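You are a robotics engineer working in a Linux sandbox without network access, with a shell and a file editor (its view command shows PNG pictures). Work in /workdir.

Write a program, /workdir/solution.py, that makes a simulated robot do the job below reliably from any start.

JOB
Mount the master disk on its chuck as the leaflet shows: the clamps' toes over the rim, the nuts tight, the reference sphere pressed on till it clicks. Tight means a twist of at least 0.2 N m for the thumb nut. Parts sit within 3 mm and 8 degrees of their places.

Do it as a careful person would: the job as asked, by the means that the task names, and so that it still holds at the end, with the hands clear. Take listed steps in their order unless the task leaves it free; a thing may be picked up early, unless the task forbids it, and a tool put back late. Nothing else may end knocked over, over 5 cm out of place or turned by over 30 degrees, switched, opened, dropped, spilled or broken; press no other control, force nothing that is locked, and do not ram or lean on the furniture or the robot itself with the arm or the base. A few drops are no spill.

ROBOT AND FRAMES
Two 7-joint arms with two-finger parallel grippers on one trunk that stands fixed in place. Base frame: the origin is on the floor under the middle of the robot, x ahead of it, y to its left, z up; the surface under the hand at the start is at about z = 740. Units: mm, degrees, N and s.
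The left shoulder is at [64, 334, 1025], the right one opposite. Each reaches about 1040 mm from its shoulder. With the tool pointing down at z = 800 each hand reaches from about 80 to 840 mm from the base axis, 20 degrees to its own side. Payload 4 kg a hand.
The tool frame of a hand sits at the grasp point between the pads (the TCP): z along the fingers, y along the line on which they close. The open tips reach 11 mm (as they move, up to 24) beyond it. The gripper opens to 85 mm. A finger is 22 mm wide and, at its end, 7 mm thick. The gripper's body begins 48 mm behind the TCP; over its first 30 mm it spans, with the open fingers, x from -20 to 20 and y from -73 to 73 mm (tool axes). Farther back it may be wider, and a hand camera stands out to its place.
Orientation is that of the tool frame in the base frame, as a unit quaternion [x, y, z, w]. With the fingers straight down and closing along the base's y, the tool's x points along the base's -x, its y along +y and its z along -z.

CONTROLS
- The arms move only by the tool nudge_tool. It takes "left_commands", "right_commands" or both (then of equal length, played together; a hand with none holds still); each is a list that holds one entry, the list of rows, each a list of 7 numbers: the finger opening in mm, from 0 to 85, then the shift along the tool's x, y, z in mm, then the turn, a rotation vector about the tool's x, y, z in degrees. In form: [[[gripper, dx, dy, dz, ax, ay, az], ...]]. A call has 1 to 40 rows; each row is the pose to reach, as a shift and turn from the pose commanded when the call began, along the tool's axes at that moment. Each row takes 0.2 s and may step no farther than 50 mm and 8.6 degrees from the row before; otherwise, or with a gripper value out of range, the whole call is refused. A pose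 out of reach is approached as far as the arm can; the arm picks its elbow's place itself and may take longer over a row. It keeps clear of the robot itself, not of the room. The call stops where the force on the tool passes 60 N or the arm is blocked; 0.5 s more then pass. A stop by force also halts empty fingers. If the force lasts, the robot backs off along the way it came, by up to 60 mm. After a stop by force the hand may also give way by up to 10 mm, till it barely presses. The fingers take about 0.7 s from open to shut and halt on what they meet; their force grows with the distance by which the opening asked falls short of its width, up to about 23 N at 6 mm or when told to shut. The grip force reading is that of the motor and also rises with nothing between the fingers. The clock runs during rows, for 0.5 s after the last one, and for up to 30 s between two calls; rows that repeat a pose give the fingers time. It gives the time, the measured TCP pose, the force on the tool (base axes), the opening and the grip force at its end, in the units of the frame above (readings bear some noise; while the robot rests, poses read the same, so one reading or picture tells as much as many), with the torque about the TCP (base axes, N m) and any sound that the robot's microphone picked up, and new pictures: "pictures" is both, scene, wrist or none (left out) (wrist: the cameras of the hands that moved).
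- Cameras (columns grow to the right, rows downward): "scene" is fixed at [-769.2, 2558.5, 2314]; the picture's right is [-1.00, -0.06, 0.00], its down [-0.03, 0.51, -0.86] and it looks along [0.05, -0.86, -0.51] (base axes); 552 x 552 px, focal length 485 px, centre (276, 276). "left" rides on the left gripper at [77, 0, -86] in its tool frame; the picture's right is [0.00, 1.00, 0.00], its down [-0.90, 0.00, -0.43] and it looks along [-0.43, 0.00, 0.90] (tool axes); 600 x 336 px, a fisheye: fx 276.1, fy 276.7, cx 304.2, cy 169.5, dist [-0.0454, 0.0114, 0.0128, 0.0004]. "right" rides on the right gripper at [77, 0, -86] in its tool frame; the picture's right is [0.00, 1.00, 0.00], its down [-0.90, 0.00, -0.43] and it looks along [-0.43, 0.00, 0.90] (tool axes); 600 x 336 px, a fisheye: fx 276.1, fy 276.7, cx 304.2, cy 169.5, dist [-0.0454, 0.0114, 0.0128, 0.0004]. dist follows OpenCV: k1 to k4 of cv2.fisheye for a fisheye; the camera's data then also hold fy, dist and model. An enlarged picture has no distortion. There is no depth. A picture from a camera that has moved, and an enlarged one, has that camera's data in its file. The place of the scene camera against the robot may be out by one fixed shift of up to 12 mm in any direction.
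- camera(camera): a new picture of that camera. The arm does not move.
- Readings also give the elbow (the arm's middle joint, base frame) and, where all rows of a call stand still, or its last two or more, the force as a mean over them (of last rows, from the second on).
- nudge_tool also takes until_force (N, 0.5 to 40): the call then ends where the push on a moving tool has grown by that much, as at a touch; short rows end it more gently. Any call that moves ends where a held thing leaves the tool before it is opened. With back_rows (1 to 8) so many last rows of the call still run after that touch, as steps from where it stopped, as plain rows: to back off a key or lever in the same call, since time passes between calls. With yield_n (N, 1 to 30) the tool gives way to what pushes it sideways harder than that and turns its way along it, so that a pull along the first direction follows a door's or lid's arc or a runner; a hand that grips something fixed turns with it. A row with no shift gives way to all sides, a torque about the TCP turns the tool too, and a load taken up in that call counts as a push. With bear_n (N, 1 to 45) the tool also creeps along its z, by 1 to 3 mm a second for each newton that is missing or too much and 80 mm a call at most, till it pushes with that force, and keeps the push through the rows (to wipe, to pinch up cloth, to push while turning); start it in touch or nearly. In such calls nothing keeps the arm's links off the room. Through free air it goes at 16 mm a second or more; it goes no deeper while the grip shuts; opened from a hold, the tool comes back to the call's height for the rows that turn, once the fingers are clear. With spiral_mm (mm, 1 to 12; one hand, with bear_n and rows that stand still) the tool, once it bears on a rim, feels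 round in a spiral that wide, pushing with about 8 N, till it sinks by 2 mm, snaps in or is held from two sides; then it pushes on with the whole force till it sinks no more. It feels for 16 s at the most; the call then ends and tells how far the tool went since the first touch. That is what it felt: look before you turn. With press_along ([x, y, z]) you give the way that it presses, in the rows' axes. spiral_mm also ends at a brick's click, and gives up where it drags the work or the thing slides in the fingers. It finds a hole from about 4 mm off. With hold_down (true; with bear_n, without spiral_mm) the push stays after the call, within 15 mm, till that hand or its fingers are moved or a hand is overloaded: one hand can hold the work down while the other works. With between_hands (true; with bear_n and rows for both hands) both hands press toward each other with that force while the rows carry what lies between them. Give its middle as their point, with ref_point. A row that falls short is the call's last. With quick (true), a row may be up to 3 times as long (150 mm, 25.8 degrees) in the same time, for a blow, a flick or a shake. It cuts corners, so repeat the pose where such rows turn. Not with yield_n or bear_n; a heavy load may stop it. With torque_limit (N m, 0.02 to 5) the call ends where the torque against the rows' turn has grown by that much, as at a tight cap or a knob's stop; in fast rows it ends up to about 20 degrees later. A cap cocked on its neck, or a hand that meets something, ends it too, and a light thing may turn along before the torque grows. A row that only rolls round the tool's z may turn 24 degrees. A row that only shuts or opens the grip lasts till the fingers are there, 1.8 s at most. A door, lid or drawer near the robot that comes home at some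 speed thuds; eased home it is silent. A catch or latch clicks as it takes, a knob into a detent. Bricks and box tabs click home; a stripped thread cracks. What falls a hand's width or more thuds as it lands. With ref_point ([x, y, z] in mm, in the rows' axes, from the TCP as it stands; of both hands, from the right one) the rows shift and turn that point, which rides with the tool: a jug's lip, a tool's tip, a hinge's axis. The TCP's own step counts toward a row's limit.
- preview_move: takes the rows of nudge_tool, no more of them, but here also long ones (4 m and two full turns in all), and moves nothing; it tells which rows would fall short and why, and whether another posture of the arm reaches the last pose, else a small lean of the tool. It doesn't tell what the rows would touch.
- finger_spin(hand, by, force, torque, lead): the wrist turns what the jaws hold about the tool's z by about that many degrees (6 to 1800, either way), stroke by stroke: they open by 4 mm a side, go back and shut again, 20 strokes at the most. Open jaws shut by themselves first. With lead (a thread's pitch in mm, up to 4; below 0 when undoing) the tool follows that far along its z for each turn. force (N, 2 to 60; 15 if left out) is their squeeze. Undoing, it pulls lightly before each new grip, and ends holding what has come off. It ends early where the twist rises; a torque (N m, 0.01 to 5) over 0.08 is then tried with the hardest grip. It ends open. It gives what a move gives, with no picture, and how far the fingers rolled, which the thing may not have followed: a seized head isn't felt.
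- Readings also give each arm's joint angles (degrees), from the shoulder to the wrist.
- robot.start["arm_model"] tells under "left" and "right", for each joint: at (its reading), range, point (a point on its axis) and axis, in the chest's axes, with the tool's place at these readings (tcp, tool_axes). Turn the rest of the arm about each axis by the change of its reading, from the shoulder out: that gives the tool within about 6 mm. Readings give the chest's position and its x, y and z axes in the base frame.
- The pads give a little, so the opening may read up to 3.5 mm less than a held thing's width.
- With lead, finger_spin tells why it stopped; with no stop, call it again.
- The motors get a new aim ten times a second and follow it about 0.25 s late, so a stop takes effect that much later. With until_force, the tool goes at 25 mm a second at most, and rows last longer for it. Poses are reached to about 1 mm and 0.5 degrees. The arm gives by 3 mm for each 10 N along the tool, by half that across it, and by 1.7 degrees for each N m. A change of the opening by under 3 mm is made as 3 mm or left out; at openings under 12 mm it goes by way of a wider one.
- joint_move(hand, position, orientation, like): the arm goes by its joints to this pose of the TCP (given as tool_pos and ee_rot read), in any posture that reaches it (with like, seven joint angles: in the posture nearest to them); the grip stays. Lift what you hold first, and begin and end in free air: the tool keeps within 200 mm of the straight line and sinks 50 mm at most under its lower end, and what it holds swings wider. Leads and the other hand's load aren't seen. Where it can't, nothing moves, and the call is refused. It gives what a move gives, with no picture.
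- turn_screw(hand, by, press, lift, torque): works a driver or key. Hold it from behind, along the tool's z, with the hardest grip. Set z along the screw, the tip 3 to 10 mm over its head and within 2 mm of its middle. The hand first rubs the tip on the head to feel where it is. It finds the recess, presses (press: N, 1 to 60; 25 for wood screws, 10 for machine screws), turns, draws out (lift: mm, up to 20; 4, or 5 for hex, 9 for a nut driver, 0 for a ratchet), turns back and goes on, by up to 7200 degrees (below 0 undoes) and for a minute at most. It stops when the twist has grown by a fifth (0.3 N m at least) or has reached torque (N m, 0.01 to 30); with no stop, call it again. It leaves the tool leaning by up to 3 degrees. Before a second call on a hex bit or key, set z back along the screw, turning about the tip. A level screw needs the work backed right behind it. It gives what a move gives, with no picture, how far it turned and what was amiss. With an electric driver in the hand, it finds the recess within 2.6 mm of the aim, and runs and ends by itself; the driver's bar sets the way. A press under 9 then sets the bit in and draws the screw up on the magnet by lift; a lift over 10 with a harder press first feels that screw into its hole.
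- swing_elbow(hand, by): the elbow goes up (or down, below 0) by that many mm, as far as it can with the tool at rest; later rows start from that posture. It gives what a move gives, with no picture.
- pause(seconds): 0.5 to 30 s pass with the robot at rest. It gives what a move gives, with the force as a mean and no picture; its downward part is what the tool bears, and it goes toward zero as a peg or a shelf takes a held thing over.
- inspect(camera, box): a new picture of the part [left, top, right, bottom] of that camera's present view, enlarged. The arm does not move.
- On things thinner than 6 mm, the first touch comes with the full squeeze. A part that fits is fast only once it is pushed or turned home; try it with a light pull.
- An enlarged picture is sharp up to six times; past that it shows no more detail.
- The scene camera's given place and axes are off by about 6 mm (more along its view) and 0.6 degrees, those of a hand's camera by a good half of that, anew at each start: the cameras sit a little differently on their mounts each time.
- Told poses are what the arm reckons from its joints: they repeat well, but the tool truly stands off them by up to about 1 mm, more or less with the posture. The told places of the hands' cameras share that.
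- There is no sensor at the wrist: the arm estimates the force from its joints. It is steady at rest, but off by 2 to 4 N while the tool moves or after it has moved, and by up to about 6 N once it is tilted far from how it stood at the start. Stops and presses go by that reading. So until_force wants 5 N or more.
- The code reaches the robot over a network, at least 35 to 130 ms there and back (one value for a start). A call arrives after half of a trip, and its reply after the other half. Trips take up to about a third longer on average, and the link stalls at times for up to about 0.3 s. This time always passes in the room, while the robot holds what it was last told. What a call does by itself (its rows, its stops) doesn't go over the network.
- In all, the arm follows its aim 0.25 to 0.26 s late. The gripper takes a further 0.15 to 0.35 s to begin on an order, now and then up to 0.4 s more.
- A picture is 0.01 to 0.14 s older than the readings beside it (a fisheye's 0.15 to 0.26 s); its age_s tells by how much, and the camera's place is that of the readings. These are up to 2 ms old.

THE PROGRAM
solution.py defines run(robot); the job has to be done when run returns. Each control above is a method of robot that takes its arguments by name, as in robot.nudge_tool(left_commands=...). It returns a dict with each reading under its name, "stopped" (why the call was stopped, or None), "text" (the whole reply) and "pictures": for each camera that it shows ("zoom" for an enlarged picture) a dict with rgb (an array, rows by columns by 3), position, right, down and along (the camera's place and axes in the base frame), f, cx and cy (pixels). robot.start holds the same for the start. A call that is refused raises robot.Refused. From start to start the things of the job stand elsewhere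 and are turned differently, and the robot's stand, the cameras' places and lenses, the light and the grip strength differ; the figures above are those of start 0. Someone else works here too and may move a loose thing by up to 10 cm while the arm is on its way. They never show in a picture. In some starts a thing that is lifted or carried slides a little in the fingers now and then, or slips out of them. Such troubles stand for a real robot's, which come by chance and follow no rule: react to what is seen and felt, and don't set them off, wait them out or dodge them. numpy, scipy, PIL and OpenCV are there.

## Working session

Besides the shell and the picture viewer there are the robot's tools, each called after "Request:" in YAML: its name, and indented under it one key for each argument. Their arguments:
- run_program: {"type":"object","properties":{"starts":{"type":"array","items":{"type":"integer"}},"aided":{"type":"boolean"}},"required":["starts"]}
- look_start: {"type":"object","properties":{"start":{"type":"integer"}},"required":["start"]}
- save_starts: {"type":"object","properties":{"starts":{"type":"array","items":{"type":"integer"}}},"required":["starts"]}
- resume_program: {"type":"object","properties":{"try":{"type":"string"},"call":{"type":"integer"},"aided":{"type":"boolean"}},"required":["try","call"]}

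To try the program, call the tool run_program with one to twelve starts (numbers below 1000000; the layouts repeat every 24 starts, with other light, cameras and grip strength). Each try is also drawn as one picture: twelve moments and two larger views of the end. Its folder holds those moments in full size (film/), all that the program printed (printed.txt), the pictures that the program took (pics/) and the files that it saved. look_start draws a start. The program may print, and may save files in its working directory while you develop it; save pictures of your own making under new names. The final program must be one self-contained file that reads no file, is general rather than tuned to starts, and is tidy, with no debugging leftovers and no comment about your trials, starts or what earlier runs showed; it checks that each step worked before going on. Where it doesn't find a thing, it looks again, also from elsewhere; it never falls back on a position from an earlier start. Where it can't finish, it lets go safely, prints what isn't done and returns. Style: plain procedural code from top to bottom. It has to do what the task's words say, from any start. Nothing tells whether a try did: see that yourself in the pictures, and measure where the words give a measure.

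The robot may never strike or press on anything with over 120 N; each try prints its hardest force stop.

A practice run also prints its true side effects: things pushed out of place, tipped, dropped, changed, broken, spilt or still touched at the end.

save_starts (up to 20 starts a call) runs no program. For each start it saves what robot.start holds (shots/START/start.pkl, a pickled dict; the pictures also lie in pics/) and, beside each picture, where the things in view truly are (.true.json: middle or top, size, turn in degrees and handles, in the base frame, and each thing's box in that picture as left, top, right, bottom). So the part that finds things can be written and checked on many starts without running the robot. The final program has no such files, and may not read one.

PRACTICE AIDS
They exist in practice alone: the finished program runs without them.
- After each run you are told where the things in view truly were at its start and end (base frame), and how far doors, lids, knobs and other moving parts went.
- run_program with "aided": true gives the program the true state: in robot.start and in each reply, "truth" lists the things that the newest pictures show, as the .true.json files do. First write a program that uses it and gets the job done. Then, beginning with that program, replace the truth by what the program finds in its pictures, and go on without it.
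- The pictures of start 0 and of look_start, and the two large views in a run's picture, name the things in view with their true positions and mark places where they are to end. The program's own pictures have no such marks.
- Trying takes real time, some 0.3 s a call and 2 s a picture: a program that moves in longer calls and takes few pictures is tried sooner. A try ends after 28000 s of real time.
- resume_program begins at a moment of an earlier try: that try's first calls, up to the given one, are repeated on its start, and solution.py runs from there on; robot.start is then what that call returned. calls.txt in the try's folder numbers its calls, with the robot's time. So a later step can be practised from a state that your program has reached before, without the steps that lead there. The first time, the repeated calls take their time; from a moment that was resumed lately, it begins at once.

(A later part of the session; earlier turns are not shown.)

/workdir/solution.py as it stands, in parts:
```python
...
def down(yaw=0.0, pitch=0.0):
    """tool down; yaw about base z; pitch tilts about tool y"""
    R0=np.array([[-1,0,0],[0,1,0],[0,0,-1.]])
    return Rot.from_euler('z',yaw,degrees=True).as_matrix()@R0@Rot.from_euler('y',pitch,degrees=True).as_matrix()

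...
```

View /workdir/pics/m0.png

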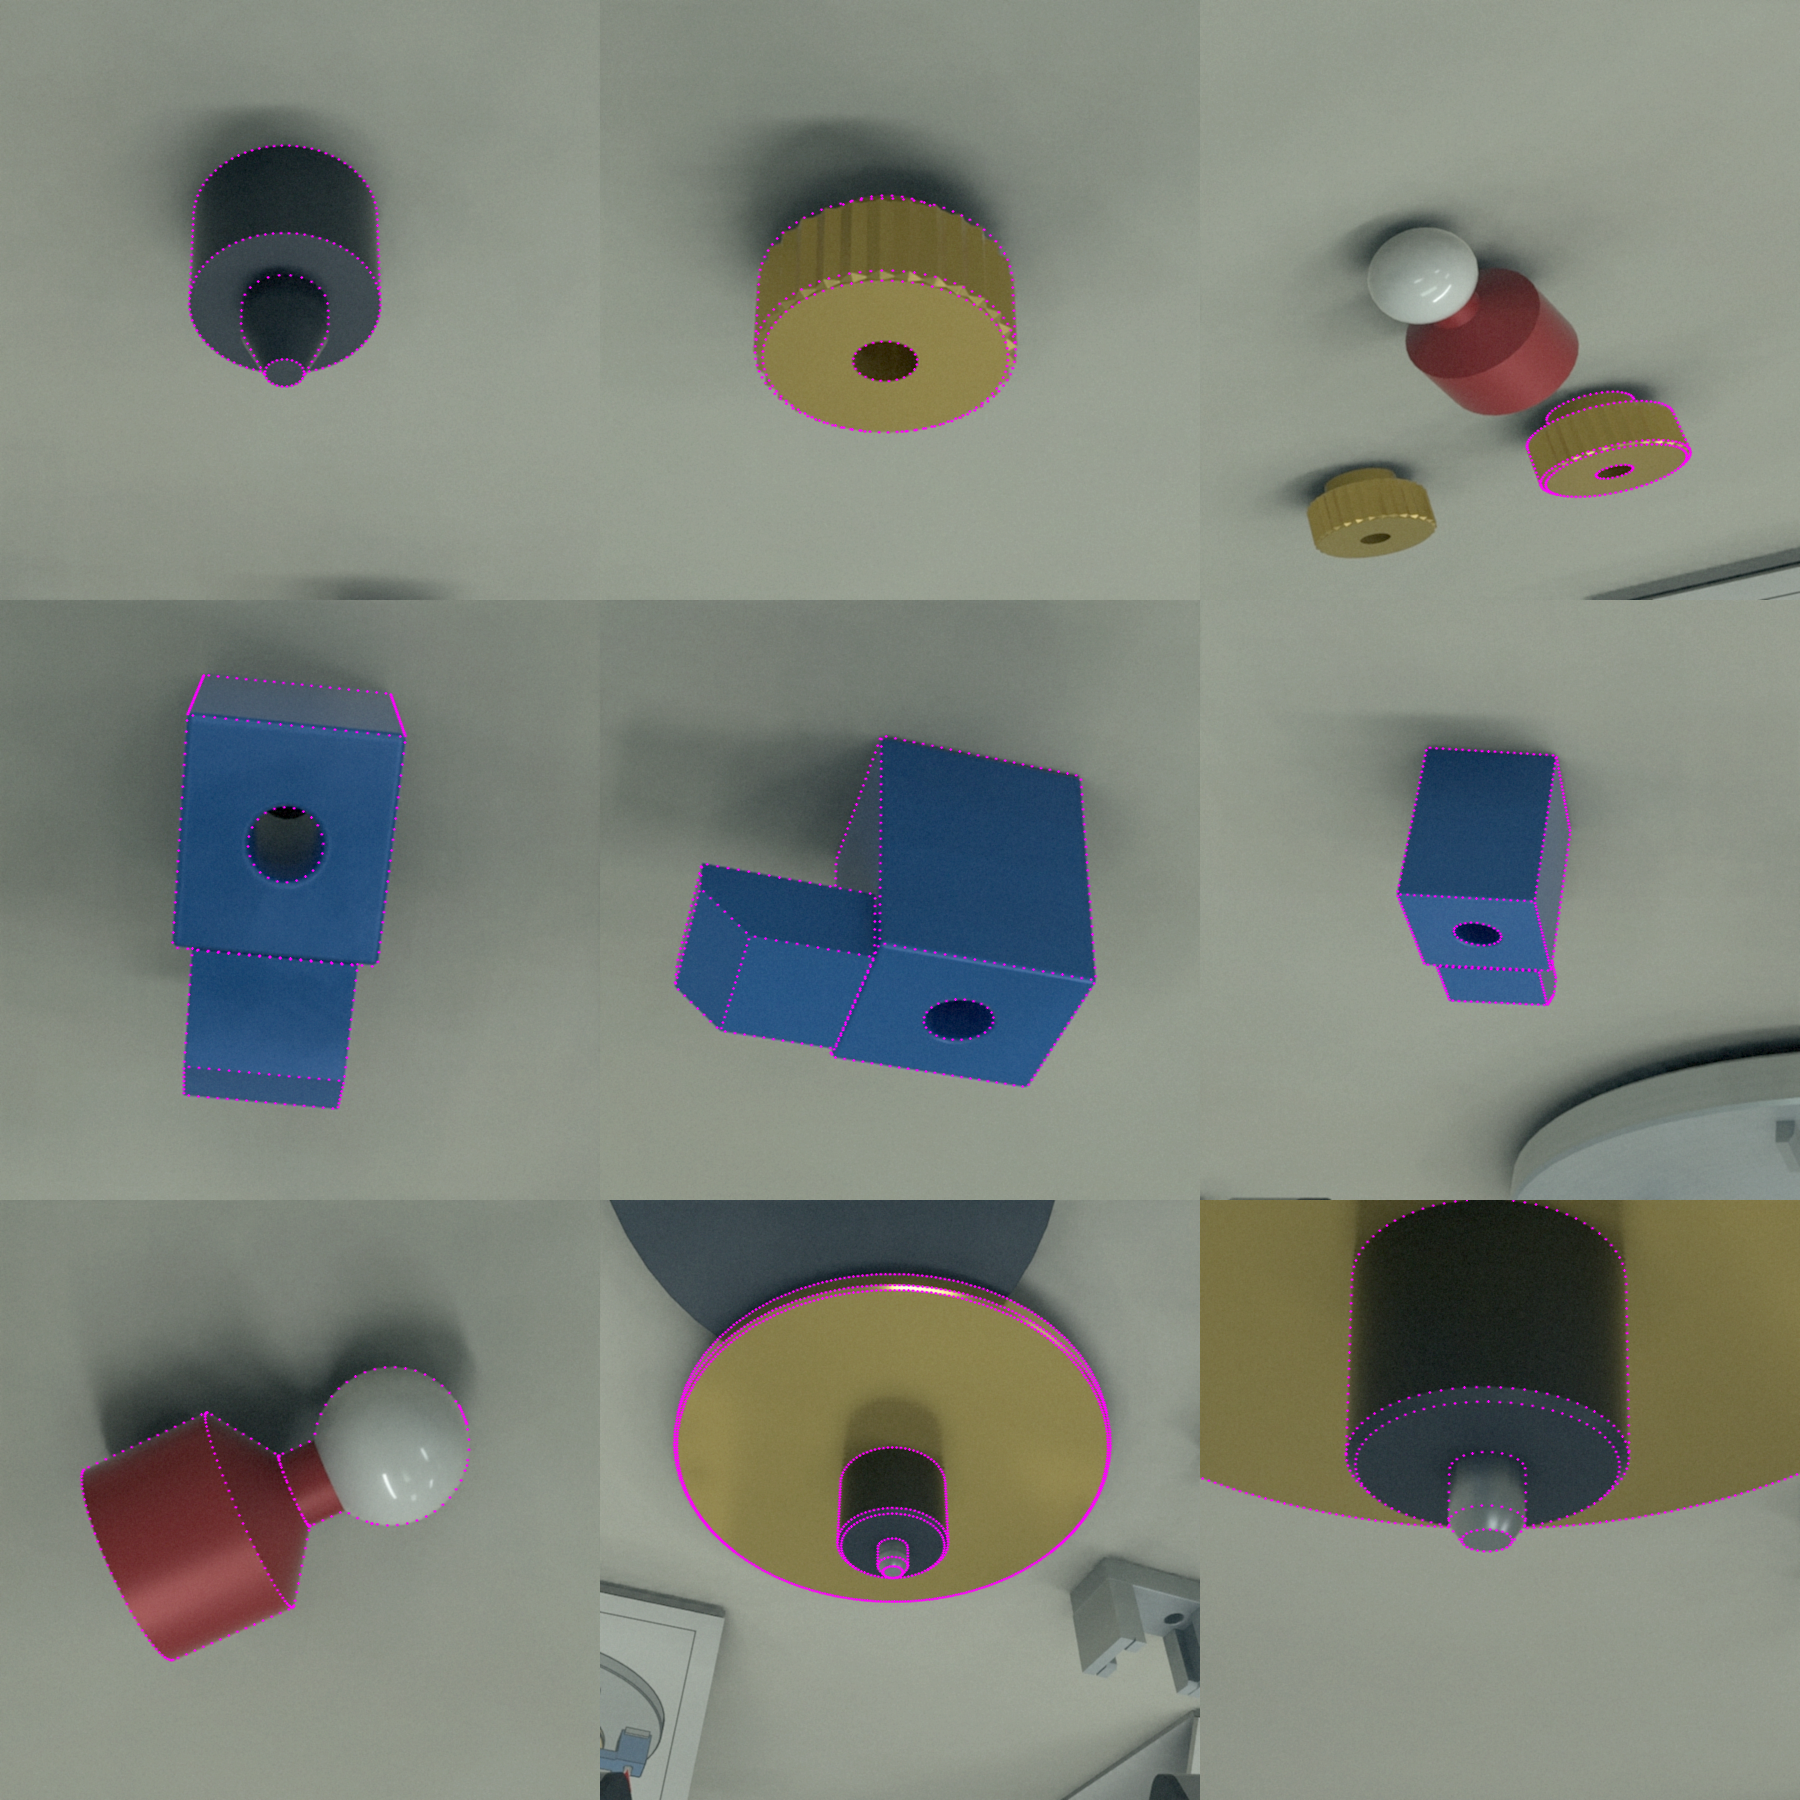

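```bash
mkdir -p /workdir/src; cd /workdir/src; cat > a_models.py <<'E'
"""Mounts the master disk on its chuck in the leaflet's order: three rests on the pins, the disk on
the rests, three toe clamps on the studs, three thumb nuts, and the reference sphere on the hub.

The right hand does the work. Parts are found by their colour in a survey of the bench, and measured
by fitting the edges of their shapes to enlarged pictures. Poses are 4 x 4 matrices in the base
frame; a part's origin is the middle of its bore at its foot. Units: mm, degrees, N.
"""
import cv2
import numpy as np
from scipy.spatial import ConvexHull
from scipy.spatial.transform import Rotation

BENCH = 740.0                            # nominal height of the bench
SHOULDER = np.array([64.0, -334.0])
AREA = (250, 930, -860, -50)             # x and y limits of the search
CELL = 2.0                               # side of a cell of the survey maps
CLEAR = 74.0                             # height over the bench at which things pass over each other
WORK_BOX = [164, 20, 444, 300]           # the part of the hand's picture that holds grip and goal
TIGHT = 0.32                             # twist for the nuts, N m
inv = np.linalg.inv


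# ---------------------------------------------------------------- geometry

def frame(xyz=(0, 0, 0), turn=(0, 0, 0)):
    pose = np.eye(4)
    pose[:3, :3] = Rotation.from_rotvec(turn, degrees=True).as_matrix()
    pose[:3, 3] = xyz
    return pose


def spin(angle):
    return frame(turn=(0, 0, angle))


def apply(pose, points):
    return np.asarray(points, float) @ pose[:3, :3].T + pose[:3, 3]


def turn_of(pose):
    return Rotation.from_matrix(pose[:3, :3]).as_rotvec(degrees=True)


def heading(vector):
    return np.degrees(np.arctan2(vector[1], vector[0]))


def lean(pose):
    """Angle between a pose's z axis and the vertical."""
    return np.degrees(np.arccos(np.clip(pose[2, 2], -1, 1)))


def at(pose, xyz):
    """The same orientation at another place."""
    out = pose.copy()
    out[:3, 3] = xyz
    return out


def raised(pose, by):
    return frame((0, 0, by)) @ pose


def downward(xyz, yaw, pitch=0.0):
    """Tool pose with the fingers down. At yaw 0 the camera is on the robot's side; a positive pitch
    raises the camera's side."""
    return frame(xyz, (0, 0, yaw)) @ frame(turn=(0, 180 - pitch, 0))


# ---------------------------------------------------------------- shapes

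def ring(radius, z, n=32):
    a = np.arange(n) * 2 * np.pi / n
    radius *= 1 + (np.pi / n) ** 2 / 3
    return np.c_[radius * np.cos(a), radius * np.sin(a), np.full(n, float(z))]


def turned(*profile, n=32):
    return np.vstack([ring(radius, z, n) for radius, z in profile])


def prism(section, half_width):
    return np.array([(x, y, z) for x, z in section for y in (-half_width, half_width)], float)


def shape(solids, marks=(), step=1.0):
    """A shape made of convex solids (their corner points) and of flat outlines that are dark inside.
    Each edge sample holds: point, direction, both faces' normals, is a crease, is a mark, weight."""
    samples, planes = [], []

    def add_edge(a, b, normal_1, normal_2, crease, mark):
        length = np.linalg.norm(b - a)
        count = max(1, round(length / step))
        for t in (np.arange(count) + 0.5) / count:
            samples.append([*(a + t * (b - a)), *((b - a) / length), *normal_1, *normal_2,
                            crease, mark, min(1, length / count / step)])

    for corners in solids:
        hull = ConvexHull(corners)
        planes.append(np.unique(hull.equations.round(5), axis=0))
        normals = hull.equations[:, :3]
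        for i, (facet, neighbours) in enumerate(zip(hull.simplices, hull.neighbors)):
            for k, j in enumerate(neighbours):
                cosine = normals[i] @ normals[j]
                if j > i and cosine < 0.99999:
                    add_edge(*corners[np.delete(facet, k)], normals[i], normals[j], cosine < 0.85, False)
    for outline in marks:
        for a, b in zip(outline, np.roll(outline, -1, 0)):
            add_edge(a, b, (0, 0, 1), (0, 0, 1), True, True)
    return {"edges": np.array(samples), "planes": planes, "solids": solids, "corners": np.vstack(solids)}


PINS = [spin(60 + 120 * k) @ frame((65.5, 0, 15)) for k in range(3)]
STUDS = [spin(120 * k) @ frame((81, 0, 15)) for k in range(3)]


def plate_shape():
    solids = [turned((100, 0), (100, 14), (99, 15), n=64)]
    rail = ((10.4, 0), (10.4, 2.5), (11.7, 5), (14.4, 5), (14.4, 0))
    for pin, stud in zip(PINS, STUDS):
        solids.append(apply(pin, turned((3.95, 0), (3.95, 7.5), (2.65, 9), n=16)))
        solids.append(apply(stud, turned((2.95, 0), (2.95, 34), (1.95, 35), n=16)))
        for side in (1, -1):
            solids.append(apply(stud, [(x, side * y, z) for x in (-9, 9) for y, z in rail]))
    grooves = [ring(r + 0.45 * side, 15.3, 60)[::side] for r in (19.95, 39.9) for side in (1, -1)]
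    return shape(solids, grooves, step=1.5)


def ball(radius, z):
    return turned(*[(radius * np.cos(a), z + radius * np.sin(a)) for a in np.radians(range(-80, 81, 16))], n=20)


SHAPES = {
    "plate": plate_shape(),
    "rest": shape([turned((11, 0), (11, 14)), turned((5, 14), (5, 17), (2.2, 24), n=20)]),
    "disk": shape([turned((60, 0), (60, 4.3), (59.3, 5), n=64), turned((15, 5), (15, 26), (14, 27)),
                   turned((4, 27), (4, 33), (2.65, 35), n=20)]),
    "clamp": shape([prism([(-10.9, 0), (10.9, 0), (10.9, 26.8), (-10.9, 26.8)], 9.93),
                    prism([(-10.9, 19), (-28, 19), (-28, 22), (-23, 26.9), (-10.9, 26.9)], 8)],
                   [ring(3.55, 26.9, 20)]),
    "nut": shape([turned((13.1, 5), (13.1, 14.3), (12.45, 15)), turned((8, 0), (8, 5), n=24)],
                 [ring(3.28, 15, 20)]),
    "sphere": shape([turned((11, 0), (11, 14), (4, 19)), turned((4, 19), (4, 30), n=20), ball(8, 30)]),
}

# For each part: width in the grip, height of the finger tips over its foot, depth to which its
# pin enters it, and the middle of its coloured body.
PARTS = {
    "rest": {"width": 22, "tips": 3.0, "entry": 9, "body": (0, 0, 8)},
    "disk": {"width": 30, "tips": 8.5, "entry": 10, "body": (0, 0, 5)},
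    "clamp": {"width": 20, "tips": 8.5, "entry": 35, "body": (-3, 0, 15)},
    "nut": {"width": 26, "tips": 3.5, "entry": 8, "body": (0, 0, 9)},
    "sphere": {"width": 22, "tips": 3.0, "entry": 8, "body": (0, 0, 8)},
}


def finger_reach(gap):
    """How far the finger tips stand out beyond the TCP."""
    return 24.3 - 13.3 * (gap / 85) ** 2


def gripper_shape(gap):
    tip, y = finger_reach(gap), gap / 2
    pad = [(x, y + dy, z) for x in (-11.5, 11.5) for dy in (-0.3, 7.5) for z in (tip - 36, tip + 0.5)]
    links = [(side * x, yy, z) for side in (1, -1) for x, yy, z in (
        (12, y + 3, tip - 6), (12, y + 15, tip - 6), (20, y + 1, tip - 38), (20, y + 42, tip - 34),
        (21, 9, -50), (21, 76, -50))]
    return shape([np.array(solid) * (1, side, 1) for solid in (pad, links) for side in (1, -1)], step=50)


E
cat > b_vision.py <<'E'
# ---------------------------------------------------------------- measuring in pictures
# A view is a picture's data, with "tool" (the tool's pose), "eye" (the camera's pose) and "covers"
# (shapes and poses of what hides other things in it).

def project(view, points):
    x, y, z = np.moveaxis((points - view["eye"][:3, 3]) @ view["eye"][:3, :3], -1, 0)
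    if view.get("model") == "fisheye":
        r = np.hypot(x, y)
        angle = np.arctan2(r, z)
        scale = angle * np.polyval([*view["dist"][::-1], 1], angle ** 2) / np.maximum(r, 1e-9)
    else:
        scale = 1 / np.maximum(z, 1e-3)
    return np.stack([view["cx"] + view["f"] * x * scale,
                     view["cy"] + view.get("fy", view["f"]) * y * scale], -1) - 0.5


def sample(image, pixels):
    pixels = np.clip(pixels, -9, 9999).astype(np.float32)
    return cv2.remap(image, pixels[..., 0], pixels[..., 1], cv2.INTER_LINEAR, borderMode=cv2.BORDER_REPLICATE)


def hidden(points, eye, thing):
    """Which points the thing's solids hide from the eye (all in the thing's frame)."""
    out = np.zeros(len(points), bool)
    for planes in thing["planes"]:
        start = points @ planes[:, :3].T + planes[:, 3] + 0.12
        slope = (eye - points) @ planes[:, :3].T
        t = -start / np.where(abs(slope) < 1e-9, 1e-9, slope)
        out |= np.where(slope < 0, t, 0).max(1).clip(0) < np.where(slope >= 0, t, 1).min(1).clip(None, 1)
    return out


def visible_edges(view, kind, pose, covers=()):
    """The edge samples that show in the view, with their pixels and their normals in the picture."""
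    edges, eye = SHAPES[kind]["edges"], view["eye"][:3, 3]
    own_eye = apply(inv(pose), eye)
    front_1 = ((own_eye - edges[:, :3]) * edges[:, 6:9]).sum(1) > 0
    front_2 = ((own_eye - edges[:, :3]) * edges[:, 9:12]).sum(1) > 0
    edges = edges[(front_1 != front_2) | (front_1 & (edges[:, 12] > 0))]
    pixels = project(view, apply(pose, edges[:, :3]))
    edges = edges[((pixels > 5) & (pixels < np.array(view["rgb"].shape[1::-1]) - 6)).all(1)]
    for thing, place in [(SHAPES[kind], pose), *view["covers"], *covers]:
        edges = edges[~hidden(apply(inv(place) @ pose, edges[:, :3]), apply(inv(place), eye), thing)]
    pixels = project(view, apply(pose, edges[:, :3]))
    along = project(view, apply(pose, edges[:, :3] + 0.1 * edges[:, 3:6])) - pixels
    along /= np.linalg.norm(along, axis=1, keepdims=True) + 1e-12
    return edges, pixels, np.c_[along[:, 1], -along[:, 0]]


def tones(view, blur):
    """The picture blurred, on a scale on which dark and bright edges count alike."""
    key = ("tones", blur)
    if key not in view:
        rgb = view["rgb"].astype(np.float32)
        view[key] = np.sqrt(cv2.GaussianBlur(rgb * (130 / max(np.percentile(rgb, 70), 40)), (0, 0), blur) + 8)
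    return view[key]


def match_edges(view, kind, pose, reach, covers=()):
    """Seeks the picture's edge across each visible edge sample, within reach pixels.
    Gives the samples' points, the pixels found, the normals, the weights and the weights' possible sum."""
    edges, pixels, normals = visible_edges(view, kind, pose, covers)
    if len(edges) == 0:
        return edges[:, :3], pixels, normals, np.zeros(0), 0.0
    steps = np.arange(-reach - 2, reach + 2.01, 0.5)
    across = pixels[:, None] + steps[:, None] * normals[:, None]
    along = normals[:, None, ::-1] * (-1, 1)
    profile = np.mean([sample(tones(view, 0.8), across + k * along) for k in range(-2, 3)], 0)
    slope = profile[:, 4:] - profile[:, :-4]
    strength = np.where(edges[:, 13:14] > 0, 1.7 * slope.mean(2).clip(0), np.linalg.norm(slope, axis=2))
    peaks = (strength[:, 1:-1] >= strength[:, :-2]) & (strength[:, 1:-1] > strength[:, 2:])
    best = (peaks * np.sqrt(strength[:, 1:-1]) * np.exp(-0.5 * (steps[3:-3] / reach) ** 2)).argmax(1)
    before, top, after = (strength[np.arange(len(best)), best + k] for k in range(3))
    offset = steps[best + 3] + 0.25 * ((before - after) / np.minimum(before - 2 * top + after, -1e-9)).clip(-1, 1)
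    weights = peaks.any(1) * edges[:, 14] * ((top - 0.2) / 0.5).clip(0, 1)
    return edges[:, :3], pixels + offset[:, None] * normals, normals, weights, edges[:, 14].sum()


def misfit(view, pose, matches):
    points, pixels, normals = matches[:3]
    return ((project(view, apply(pose, points)) - pixels) * normals).sum(1)


def adjust(errors, weights, x, spread, scale):
    """Robust least squares on errors(x), with a prior of the given spread about x = 0."""
    error = errors(x)
    slopes = np.array([(errors(x + 1e-3 * e) - error) / 1e-3 for e in np.eye(len(x))]).T
    prior, step = np.diag(1 / np.square(spread)), np.zeros(len(x))
    for _ in range(5):
        left = error + slopes @ step
        w = weights / (1 + (left / scale) ** 2) ** 2 / (4 * scale) ** 2
        step -= np.linalg.solve(slopes.T @ (slopes * w[:, None]) + prior, slopes.T @ (w * left) + prior @ (x + step))
    return x + step


def refine(view, kind, guess, spread, covers=(), axes=np.eye(3), reaches=(8, 5, 3, 2, 2)):
    """Fits a shape's pose to the view. spread tells how far it may shift along and turn about the axes.
    Gives the pose and its support: the share of its visible edges that the picture bears out."""
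    def pose(x):
        return at(frame(turn=axes @ x[3:]) @ guess, guess[:3, 3] + axes @ x[:3])

    x = np.zeros(6)
    for reach in reaches:
        matches = match_edges(view, kind, pose(x), reach, covers)
        if matches[4] < 20:
            return guess, 0.0
        x = adjust(lambda y: misfit(view, pose(y), matches), matches[3], x, spread, 0.35 * reach)
    return pose(x), float(matches[3] @ (abs(misfit(view, pose(x), matches)) < 1.2) / matches[4])


def search(view, kind, guesses, span, step, covers=(), axes=np.eye(3)):
    """Slides each guessed pose along the first two axes; gives each one's best place, the best first."""
    grid = np.arange(-span, span + 0.01, step)
    shifts = np.array([(a, b, 0) for a in grid for b in grid]) @ axes.T
    pixel = np.linalg.norm(guesses[0][:3, 3] - view["eye"][:3, 3]) / view["f"]
    blur = round(max(1.0, 0.45 * step / pixel), 1)
    dy, dx = np.gradient(tones(view, blur) * (2.5 * blur), axis=(0, 1))
    tensor = np.dstack([(dx * dx).sum(2), (dy * dy).sum(2), 2 * (dx * dy).sum(2)])
    tensor /= (tensor[..., 0] + tensor[..., 1] + 1.0)[..., None]
    found = []
    for guess in guesses:
        edges, _, normals = visible_edges(view, kind, guess, covers)
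        if len(edges) < 10:
            continue
        some = slice(None, None, 1 + len(edges) // 500)
        (nx, ny), weights = normals[some].T, edges[some, 14]
        t = sample(tensor, project(view, apply(guess, edges[some, :3]) + shifts[:, None]))
        scores = ((t[..., 0] - t[..., 1]) * (nx * nx - ny * ny) + 2 * t[..., 2] * nx * ny) @ weights
        found.append((scores.max() / np.sqrt(weights.sum() * len(weights)), frame(shifts[scores.argmax()]) @ guess))
    return [pose for _, pose in sorted(found, key=lambda entry: -entry[0])]


def best_fit(view, kind, guesses, spread, **options):
    fits = [refine(view, kind, guess, spread, **options) for guess in guesses]
    return max(fits, key=lambda fit: fit[1], default=(None, 0.0))


E
cat > c_arm.py <<'E'
# ---------------------------------------------------------------- the arm
# The state s holds the robot, its last reply, the camera's mount and what is known of the parts.

def call(s, control, **arguments):
    s["reply"] = getattr(s["robot"], control)(**arguments)
    return s["reply"]


def tool_pose(s, hand="right"):
    reply = s["reply"]
    return frame(reply[hand + "_tool_pos"], Rotation.from_quat(reply[hand + "_ee_rot"]).as_rotvec(degrees=True))


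def bearing(point):
    return heading(np.asarray(point)[:2] - SHOULDER)


def yaw_of(pose, near=None):
    """A tool pose's yaw, counted on through the wrist's range: within half a turn of the middle of that."""
    near = bearing(pose[:3, 3]) + 180 if near is None else near
    return near + (heading(pose[:3, 1]) - 90 - near + 180) % 360 - 180


def present_yaw(s):
    pose = tool_pose(s)
    return yaw_of(pose, bearing(pose[:3, 3]) + 180 + s["reply"]["right_joint angles"][6])


def move(s, goal, step=35.0, yaw=None, **options):
    """Moves the tool in a straight line, in rows of at most step mm. Without a yaw it turns the short way.
    Gives the reason of a stop, or None."""
    start, yaw_0 = tool_pose(s), present_yaw(s)
    yaw_1 = yaw_of(goal, yaw_0 if yaw is None else yaw)
    shift = goal[:3, 3] - start[:3, 3]
    tilt = turn_of(inv(spin(-yaw_0) @ start) @ spin(-yaw_1) @ goal)
    count = int(max(1, np.ceil(np.linalg.norm(shift) / step), np.ceil((abs(yaw_1 - yaw_0) + np.linalg.norm(tilt)) / 7.5)))
    path = [at(spin(t * (yaw_1 - yaw_0)) @ start @ frame(turn=t * tilt), start[:3, 3] + t * shift)
            for t in np.arange(count + 1) / count]
    per_call = 20 if abs(yaw_1 - yaw_0) > 150 else 40
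    for first in range(0, count, per_call):
        steps = [inv(path[first]) @ pose for pose in path[first + 1:first + 1 + per_call]]
        rows = [[s["gap"], *pose[:3, 3].tolist(), *turn_of(pose).tolist()] for pose in steps]
        stopped = call(s, "nudge_tool", right_commands=[rows], **options)["stopped"]
        if stopped:
            return stopped
    return None


def settle(s, goal, within=0.45):
    """Corrects what friction in the joints leaves of a move."""
    for _ in range(4):
        if np.linalg.norm((goal - tool_pose(s))[:2, 3]) < within or move(s, goal):
            return


def set_gap(s, gap):
    s["gap"] = float(gap)
    call(s, "nudge_tool", right_commands=[[[s["gap"], 0, 0, 0, 0, 0, 0]] * 3])


def lowest_point(s, pose):
    """Height of the lowest point of the fingers and what they hold, with the tool at this pose."""
    reach = finger_reach(s["reply"]["right_finger_gap"])
    heights = apply(pose, [(-11, 0, reach), (11, 0, reach)])[:, 2]
    if s["held"]:
        heights = np.r_[heights, apply(pose @ s["grip"], SHAPES[s["held"]]["corners"])[:, 2]]
    return heights.min()


def rise(s):
    """Lifts the tool till it passes over everything on the bench."""
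    pose = tool_pose(s)
    missing = s["bench"] + CLEAR - lowest_point(s, pose)
    return move(s, raised(pose, missing), step=15) if missing > 2 else None


def travel(s, goal):
    """Goes to a pose over the things on the bench. The wrist turns on the robot's side of the way,
    where the camera cannot swing into the leaflet. Gives the reason of a stop, or None."""
    stopped = rise(s)
    start, yaw = tool_pose(s), yaw_of(goal)
    over = raised(goal, max(0, s["bench"] + CLEAR - lowest_point(s, goal)))
    way = [(over, yaw)]
    limit = s["plate"][0, 3] + 60 if s["plate"] is not None else np.inf
    if abs(yaw - present_yaw(s)) > 25 and max(start[0, 3], goal[0, 3]) > limit:
        place = min(start[:3, 3], over[:3, 3], key=lambda p: p[0])
        place = (min(place[0], limit), place[1], max(start[2, 3], over[2, 3]))
        way = [(at(start, place), None), (at(over, place), yaw), (over, yaw)]
    if over[2, 3] > goal[2, 3]:
        way.append((goal, yaw))
    for pose, pose_yaw in way:
        stopped = stopped or move(s, pose, yaw=pose_yaw)
    if not stopped and np.linalg.norm((goal - tool_pose(s))[:3, 3]) > 8:
        return "out of reach"
    return stopped


def look(s, box=WORK_BOX):
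    """A view from the resting hand: enlarged, or the whole picture without a box."""
    call(s, "pause", seconds=0.5)
    robot, tool = s["robot"], tool_pose(s)
    picture = robot.inspect(camera="right", box=box)["pictures"]["zoom"] if box else \
        robot.camera(camera="right")["pictures"]["right"]
    return dict(picture, tool=tool, eye=tool @ s["mount"],
                covers=[(gripper_shape(s["reply"]["right_finger_gap"]), tool)])


def viewpoint(s, point, distance, yaw, pitch=0.0):
    """Tool pose that has the point in the upper part of the picture, clear of the fingers."""
    pose = downward((0, 0, 0), yaw, pitch)
    eye = pose @ s["mount"] @ frame(turn=(13, 0, 0))
    return at(pose, point - distance * eye[:3, 2] - eye[:3, 3])


E
cat > d_survey.py <<'E'
# ---------------------------------------------------------------- finding the things

def survey(s, shift=0.0):
    """Takes whole pictures of the bench from six places."""
    set_gap(s, 85)
    s["survey"] = []
    for x, y, pitch in ((390, -600, 0), (540, -600, 5), (660, -600, 18),
                        (660, -330, 18), (540, -330, 5), (410, -330, 0)):
        place = (x, y + shift, BENCH + 310)
        travel(s, downward(place, bearing(place) + 20, pitch))
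        s["survey"].append(look(s, None))


def colours(view):
    """How much each pixel has each part's colour, and how much it differs from the bare bench (0 to 1)."""
    rgb = cv2.GaussianBlur(view["rgb"].astype(np.float32), (0, 0), 0.8)
    height, width = rgb.shape[:2]
    bench = np.median(rgb[:height // 2, width // 5:-width // 5], (0, 1))
    logs = np.log(rgb / bench + 0.1)
    red, blue, light = logs[..., 0] - logs[..., 1], logs[..., 2] - logs[..., 1], logs.max(2)
    gold = ((-blue - 0.12) / 0.2).clip(0, 1) * ((0.6 - red) / 0.2).clip(0, 1)
    maps = {"plate": ((blue - red - 0.02) / 0.08).clip(0, 1) * ((light + 0.6) / 0.2).clip(0, 1),
            "rest": ((-light - 0.25) / 0.35).clip(0, 1) * ((0.9 - abs(blue - red)) / 0.3).clip(0, 1),
            "disk": gold, "nut": gold,
            "clamp": ((blue - red - 0.55) / 0.35).clip(0, 1),
            "sphere": ((red - 0.3) / 0.3).clip(0, 1)}
    rough = np.linalg.norm(np.gradient(logs, axis=(0, 1)), axis=0).max(2)
    maps["clutter"] = np.max([*maps.values(), ((rough - 0.04) / 0.06).clip(0, 1)], 0)
    return {name: values.astype(np.float32) for name, values in maps.items()}


def cells():
    """The bench points that the maps' cells stand for."""
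    return np.stack(np.meshgrid(np.arange(AREA[0], AREA[1], CELL), np.arange(AREA[2], AREA[3], CELL), indexing="ij"), -1)


def bench_maps(s, height):
    """Maps of the colours in a level plane. A cell counts only as far as all pictures agree on it,
    which leaves out the drawings on the leaflet."""
    points = np.dstack([cells(), np.full(cells().shape[:2], height)])
    maps, seen = {}, 0
    for view in s["survey"]:
        view["eye"] = view["tool"] @ s["mount"]
        pixels = project(view, points)
        shown = (pixels[..., 1] > 1) & (pixels[..., 1] < view["cy"] + 20) & \
            (np.linalg.norm(pixels - (view["cx"], view["cy"]), axis=2) < 0.98 * view["f"])
        seen = seen + shown
        for name, values in colours(view).items():
            maps[name] = np.minimum(maps.get(name, 1), np.where(shown, sample(values, pixels), 1))
    return {name: (values * (seen >= 2)).astype(np.float32) for name, values in maps.items()}


def candidates(s, kind):
    """Places where the survey shows a blot of the part's colour and size, the likeliest first."""
    inner, outer = {"plate": (95, 125), "disk": (57, 75), "clamp": (11, 34), "sphere": (8, 24)}.get(kind, (10, 24))
    radius = np.hypot(*np.mgrid[-outer:outer + 1:CELL, -outer:outer + 1:CELL])
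    core, halo = radius <= inner, (radius > (inner + outer) / 2) & (radius <= outer)
    fill = cv2.filter2D(s["maps"][kind], -1, (core / core.sum() - halo / halo.sum()).astype(np.float32),
                        borderType=cv2.BORDER_CONSTANT)
    grid, places = cells(), []
    while fill.max() > 0.3 and len(places) < 8:
        places.append(grid[np.unravel_index(fill.argmax(), fill.shape)])
        fill[np.linalg.norm(grid - places[-1], axis=2) < outer] = 0
    return places


def wipe(s, place, radius, names):
    near = np.linalg.norm(cells() - place[:2], axis=2) < radius
    for name in names:
        s["maps"][name][near] = 0


def fit_plate(s, view, centre, covers=()):
    """The plate's pose from a rough centre, in any of its three like turns, and its support."""
    guesses = [frame((*centre, s["bench"] + dz)) for dz in range(-16, 17, 4)]
    round_fit, _ = best_fit(view, "plate", search(view, "plate", guesses, 30, 2.5, covers)[:2],
                            (9, 9, 9, 0.5, 0.5, 0.01), covers=covers, reaches=(10, 6, 4, 2))
    if round_fit is None:
        return None, 0.0
    turns = search(view, "plate", [round_fit @ spin(a) for a in np.arange(0, 120, 1.5)], 0, 1.5, covers)
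    return best_fit(view, "plate", turns[:2], (3, 3, 3, 0.5, 0.5, 2), covers=covers, reaches=(4, 3, 2, 2))


def calibrate(s, centre):
    """Looks at the plate from all round, and solves for its pose and the camera's true mount.
    Gives False where there is no plate."""
    sights = []
    for turn, distance, pitch in ((25, 240, 25), (25, 250, 0), (115, 290, 0), (205, 240, 0), (295, 250, 0)):
        point = np.r_[centre, BENCH + 15]
        travel(s, viewpoint(s, point, distance, bearing(point) + turn, pitch))
        view = look(s, [164, 0, 444, 250])
        pose, support = fit_plate(s, view, centre)
        if support > 0.45:
            sights.append((view, pose, match_edges(view, "plate", pose, 2)))
            centre = pose[:2, 3]
        elif not sights:
            return False
    if len(sights) < 4:
        return False
    first = frame((*centre, BENCH), (0, 0, heading(sights[0][1][:3, 0])))
    likes = [spin(120 * round(heading((inv(first) @ pose)[:3, 0]) / 120)) for _, pose, _ in sights]

    def unpack(x):
        plate = frame(x[:3]) @ first @ spin(x[3])
        return plate, [frame(part[:3], part[3:]) for part in x[4:].reshape(-1, 6)]

    def errors(x):
        plate, (mount, *arm_errors) = unpack(x)
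        return np.concatenate([misfit(dict(view, eye=view["tool"] @ off @ mount @ s["mount"]), plate @ like, matches)
                               for (view, _, matches), like, off in zip(sights, likes, arm_errors)])

    spread = np.r_[9, 9, 0.5, 3, 5, 5, 5, 0.6, 0.6, 0.6, np.tile([0.25] * 3 + [0.08] * 3, len(sights))]
    x, weights = np.zeros(len(spread)), np.concatenate([matches[3] for _, _, matches in sights])
    for scale in (30, 10, 3, 1, 0.6, 0.6):
        x = adjust(errors, weights, x, spread, scale)
    if np.median(abs(errors(x))) > 0.8:
        return False
    s["plate"], (mount, *_) = unpack(x)
    s["mount"], s["bench"] = mount @ s["mount"], s["plate"][2, 3]
    return True


def begin(robot):
    """The state at the start, with the camera's mount as it is told."""
    s = {"robot": robot, "reply": robot.start, "gap": 85.0, "bench": BENCH, "plate": None,
         "held": None, "grip": None, "mounted": []}
    told = robot.start["pictures"]["right"]
    axes = Rotation.from_matrix(np.c_[told["right"], told["down"], told["along"]])
    s["mount"] = inv(tool_pose(s)) @ frame(told["position"], axes.as_rotvec(degrees=True))
    return s


def park_left_hand(s):
    pose = tool_pose(s, "left")
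    shift = apply(inv(pose), (420, 260, BENCH + 330))
    rows = [[85.0, *(shift * k / 12).tolist(), 0, 0, 0] for k in range(1, 13)]
    call(s, "nudge_tool", left_commands=[rows])


def find_plate(s):
    for shift in (0, 60):
        survey(s, shift)
        s["maps"] = bench_maps(s, BENCH + 15)
        for centre in candidates(s, "plate")[:3]:
            if calibrate(s, centre):
                return True
    return False


E
cat > t_survey.py <<'E'
import pickle,time
def run(robot):
    s=begin(robot); m0=s['mount'].copy()
    park_left_hand(s)
    log=[]
    global look
    look0=look
    def look(s,box=WORK_BOX):
        v=look0(s,box); log.append({k:v[k] for k in v if k!='covers'}|{'gap':s['reply']['right_finger_gap'],'q':s['reply']['right_joint angles']}); return v
    truth={}
    class R:
        start=robot.start
        def __getattr__(self,n):
            def f(**k):
                o=getattr(robot,n)(**k)
                for t in o.get('truth') or []: truth[(t['name'],tuple(t['centre']))]=t
                if o['stopped']: print('STOP',n,o['stopped'])
                return o
            return f
    s['robot']=R()
    t=time.time()
    ok=find_plate(s)
    print(ok,time.time()-t,None if not ok else (s['plate'][:3,3].round(2),heading(s['plate'][:3,0])),(s['mount']-m0)[:3,3].round(2))
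    pickle.dump(dict(log=log,m0=m0,mount=s['mount'],plate=s['plate'],truth=list(truth.values())),open('log.pkl','wb'))
E
cat a_models.py b_vision.py c_arm.py d_survey.py t_survey.py > ../solution.py; cd ..; python3 -c "import solution"
```

```text
(no output)
```

Request:
run_program:
  starts: [1]
  aided: true

```text
start 1: the program ran to its end; ended at 58 s after 35 calls; force stops 0; side effects: none; picture: runs/010_start1/film.png
truly, at the start (base frame, mm): chuck plate middle [598.0, -443.0, 765.0], turned -87.0 degrees; disk rest middle [485.0, -199.0, 752.0], turned -75.0 degrees; disk rest middle [417.0, -294.0, 752.0], turned 115.0 degrees; disk rest middle [405.0, -217.0, 752.0], turned -95.0 degrees; master disk middle [584.0, -227.0, 765.0], turned 85.0 degrees; toe clamp middle [455.0, -629.0, 753.0], turned -32.0 degrees; toe clamp middle [390.0, -389.0, 753.0], turned -106.0 degrees; toe clamp middle [600.0, -587.0, 753.0], turned -127.0 degrees; thumb nut middle [356.0, -559.0, 747.0], turned 107.0 degrees; thumb nut middle [660.0, -668.0, 747.0], turned -15.0 degrees; thumb nut middle [737.0, -653.0, 747.0], turned 74.0 degrees; reference sphere middle [433.0, -463.0, 750.0], turned -63.0 degrees; gold flat middle [548.0, -15.0, 768.0], turned -90.0 degrees; slotted holder middle [500.0, -100.0, 757.0], turned -90.0 degrees; blue lens middle [586.0, -15.0, 768.0], turned -90.0 degrees; slotted holder middle [570.0, -100.0, 757.0], turned -90.0 degrees
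truly, at the end (base frame, mm): chuck plate middle [598.0, -443.0, 765.0], turned -87.0 degrees; disk rest middle [485.0, -199.0, 752.0], turned -75.0 degrees; disk rest middle [417.0, -294.0, 752.0], turned 115.0 degrees; disk rest middle [405.0, -217.0, 752.0], turned -95.0 degrees; master disk middle [584.0, -227.0, 765.0], turned 85.0 degrees; toe clamp middle [455.0, -629.0, 753.0], turned -32.0 degrees; toe clamp middle [390.0, -389.0, 753.0], turned -106.0 degrees; toe clamp middle [600.0, -587.0, 753.0], turned -127.0 degrees; thumb nut middle [356.0, -559.0, 747.0], turned 107.0 degrees; thumb nut middle [660.0, -668.0, 747.0], turned -15.0 degrees; thumb nut middle [737.0, -653.0, 747.0], turned 74.0 degrees; reference sphere middle [433.0, -463.0, 750.0], turned -63.0 degrees; leaflet middle [869.0, -450.0, 873.0], turned -90.0 degrees; breadboard middle [605.0, 185.0, 752.0], turned -90.0 degrees; slotted holder middle [570.0, -100.0, 757.0], turned -90.0 degrees; slotted holder middle [640.0, -100.0, 757.0], turned -90.0 degrees
True 95.2613775730133 (array([ 597.89, -444.05,  740.22]), np.float64(3.4615926815841966)) [-0.63 -0.89  2.72]
```

```bash
cd /workdir; ls -la . src dev runs; wc -l src/*
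```

```text
.:
total 104
drwxr-xr-x  8 agent agent  4096 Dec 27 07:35 .
drwxr-xr-x 22 root  root   4096 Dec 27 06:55 ..
drwxr-xr-x  2 agent agent  4096 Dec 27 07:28 dev
-rw-r--r--  1 agent agent   928 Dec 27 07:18 ex1.py
-rw-r--r--  1 agent agent  2138 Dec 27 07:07 lib0.py
-rw-r--r--  1 agent agent   536 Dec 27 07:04 montage.py
drwxr-xr-x  2 agent agent  4096 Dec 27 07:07 pics
drwxr-xr-x 12 agent agent  4096 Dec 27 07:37 runs
drwxr-xr-x 26 agent agent  4096 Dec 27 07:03 shots
-rw-r--r--  1 agent agent 27074 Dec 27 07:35 solution.py
drwxr-xr-x  2 agent agent  4096 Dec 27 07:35 src
drwxr-xr-x  3 agent agent  4096 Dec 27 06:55 start0
-rw-r--r--  1 agent agent   660 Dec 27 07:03 summ.py
-rw-r--r--  1 agent agent 25734 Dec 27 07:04 summ.txt

dev:
total 60
drwxr-xr-x 2 agent agent 4096 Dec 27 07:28 .
drwxr-xr-x 8 agent agent 4096 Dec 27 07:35 ..
-rw-r--r-- 1 agent agent 1127 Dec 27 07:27 cal.pkl
-rw-r--r-- 1 agent agent 2082 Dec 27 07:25 cal0.pkl
-rw-r--r-- 1 agent agent 4664 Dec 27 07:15 core.py
-rw-r--r-- 1 agent agent 1000 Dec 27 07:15 m1.py
-rw-r--r-- 1 agent agent  679 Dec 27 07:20 m2.py
-rw-r--r-- 1 agent agent 2913 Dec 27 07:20 m3.py
-rw-r--r-- 1 agent agent 1243 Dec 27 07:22 m4.py
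-rw-r--r-- 1 agent agent 1692 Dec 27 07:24 m5.py
-rw-r--r-- 1 agent agent 1560 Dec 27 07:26 m6.py
-rw-r--r-- 1 agent agent  561 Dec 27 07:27 m7.py
-rw-r--r-- 1 agent agent 2826 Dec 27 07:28 m8.py
-rw-r--r-- 1 agent agent 2806 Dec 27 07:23 pf.py

runs:
total 48
drwxr-xr-x 12 agent agent 4096 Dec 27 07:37 .
drwxr-xr-x  8 agent agent 4096 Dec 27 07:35 ..
drwxr-xr-x  3 agent agent 4096 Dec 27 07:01 002_start1
drwxr-xr-x  4 agent agent 4096 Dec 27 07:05 004_start0
drwxr-xr-x  4 agent agent 4096 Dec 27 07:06 005_start0
drwxr-xr-x  4 agent agent 4096 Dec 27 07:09 006_start0
drwxr-xr-x  4 agent agent 4096 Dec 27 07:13 007_start0
drwxr-xr-x  4 agent agent 4096 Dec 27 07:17 008_start0
drwxr-xr-x  4 agent agent 4096 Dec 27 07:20 009_start1
drwxr-xr-x  4 agent agent 4096 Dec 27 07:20 009_start3
drwxr-xr-x  4 agent agent 4096 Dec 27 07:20 009_start5
drwxr-xr-x  4 agent agent 4096 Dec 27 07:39 010_start1

src:
total 44
drwxr-xr-x 2 agent agent 4096 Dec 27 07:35 .
drwxr-xr-x 8 agent agent 4096 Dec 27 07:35 ..
-rw-r--r-- 1 agent agent 6944 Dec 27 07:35 a_models.py
-rw-r--r-- 1 agent agent 7207 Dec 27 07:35 b_vision.py
-rw-r--r-- 1 agent agent 4869 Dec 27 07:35 c_arm.py
-rw-r--r-- 1 agent agent 7073 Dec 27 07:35 d_survey.py
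-rw-r--r-- 1 agent agent  981 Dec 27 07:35 t_survey.py
  170 src/a_models.py
  137 src/b_vision.py
  114 src/c_arm.py
  149 src/d_survey.py
   24 src/t_survey.py
  594 total
```

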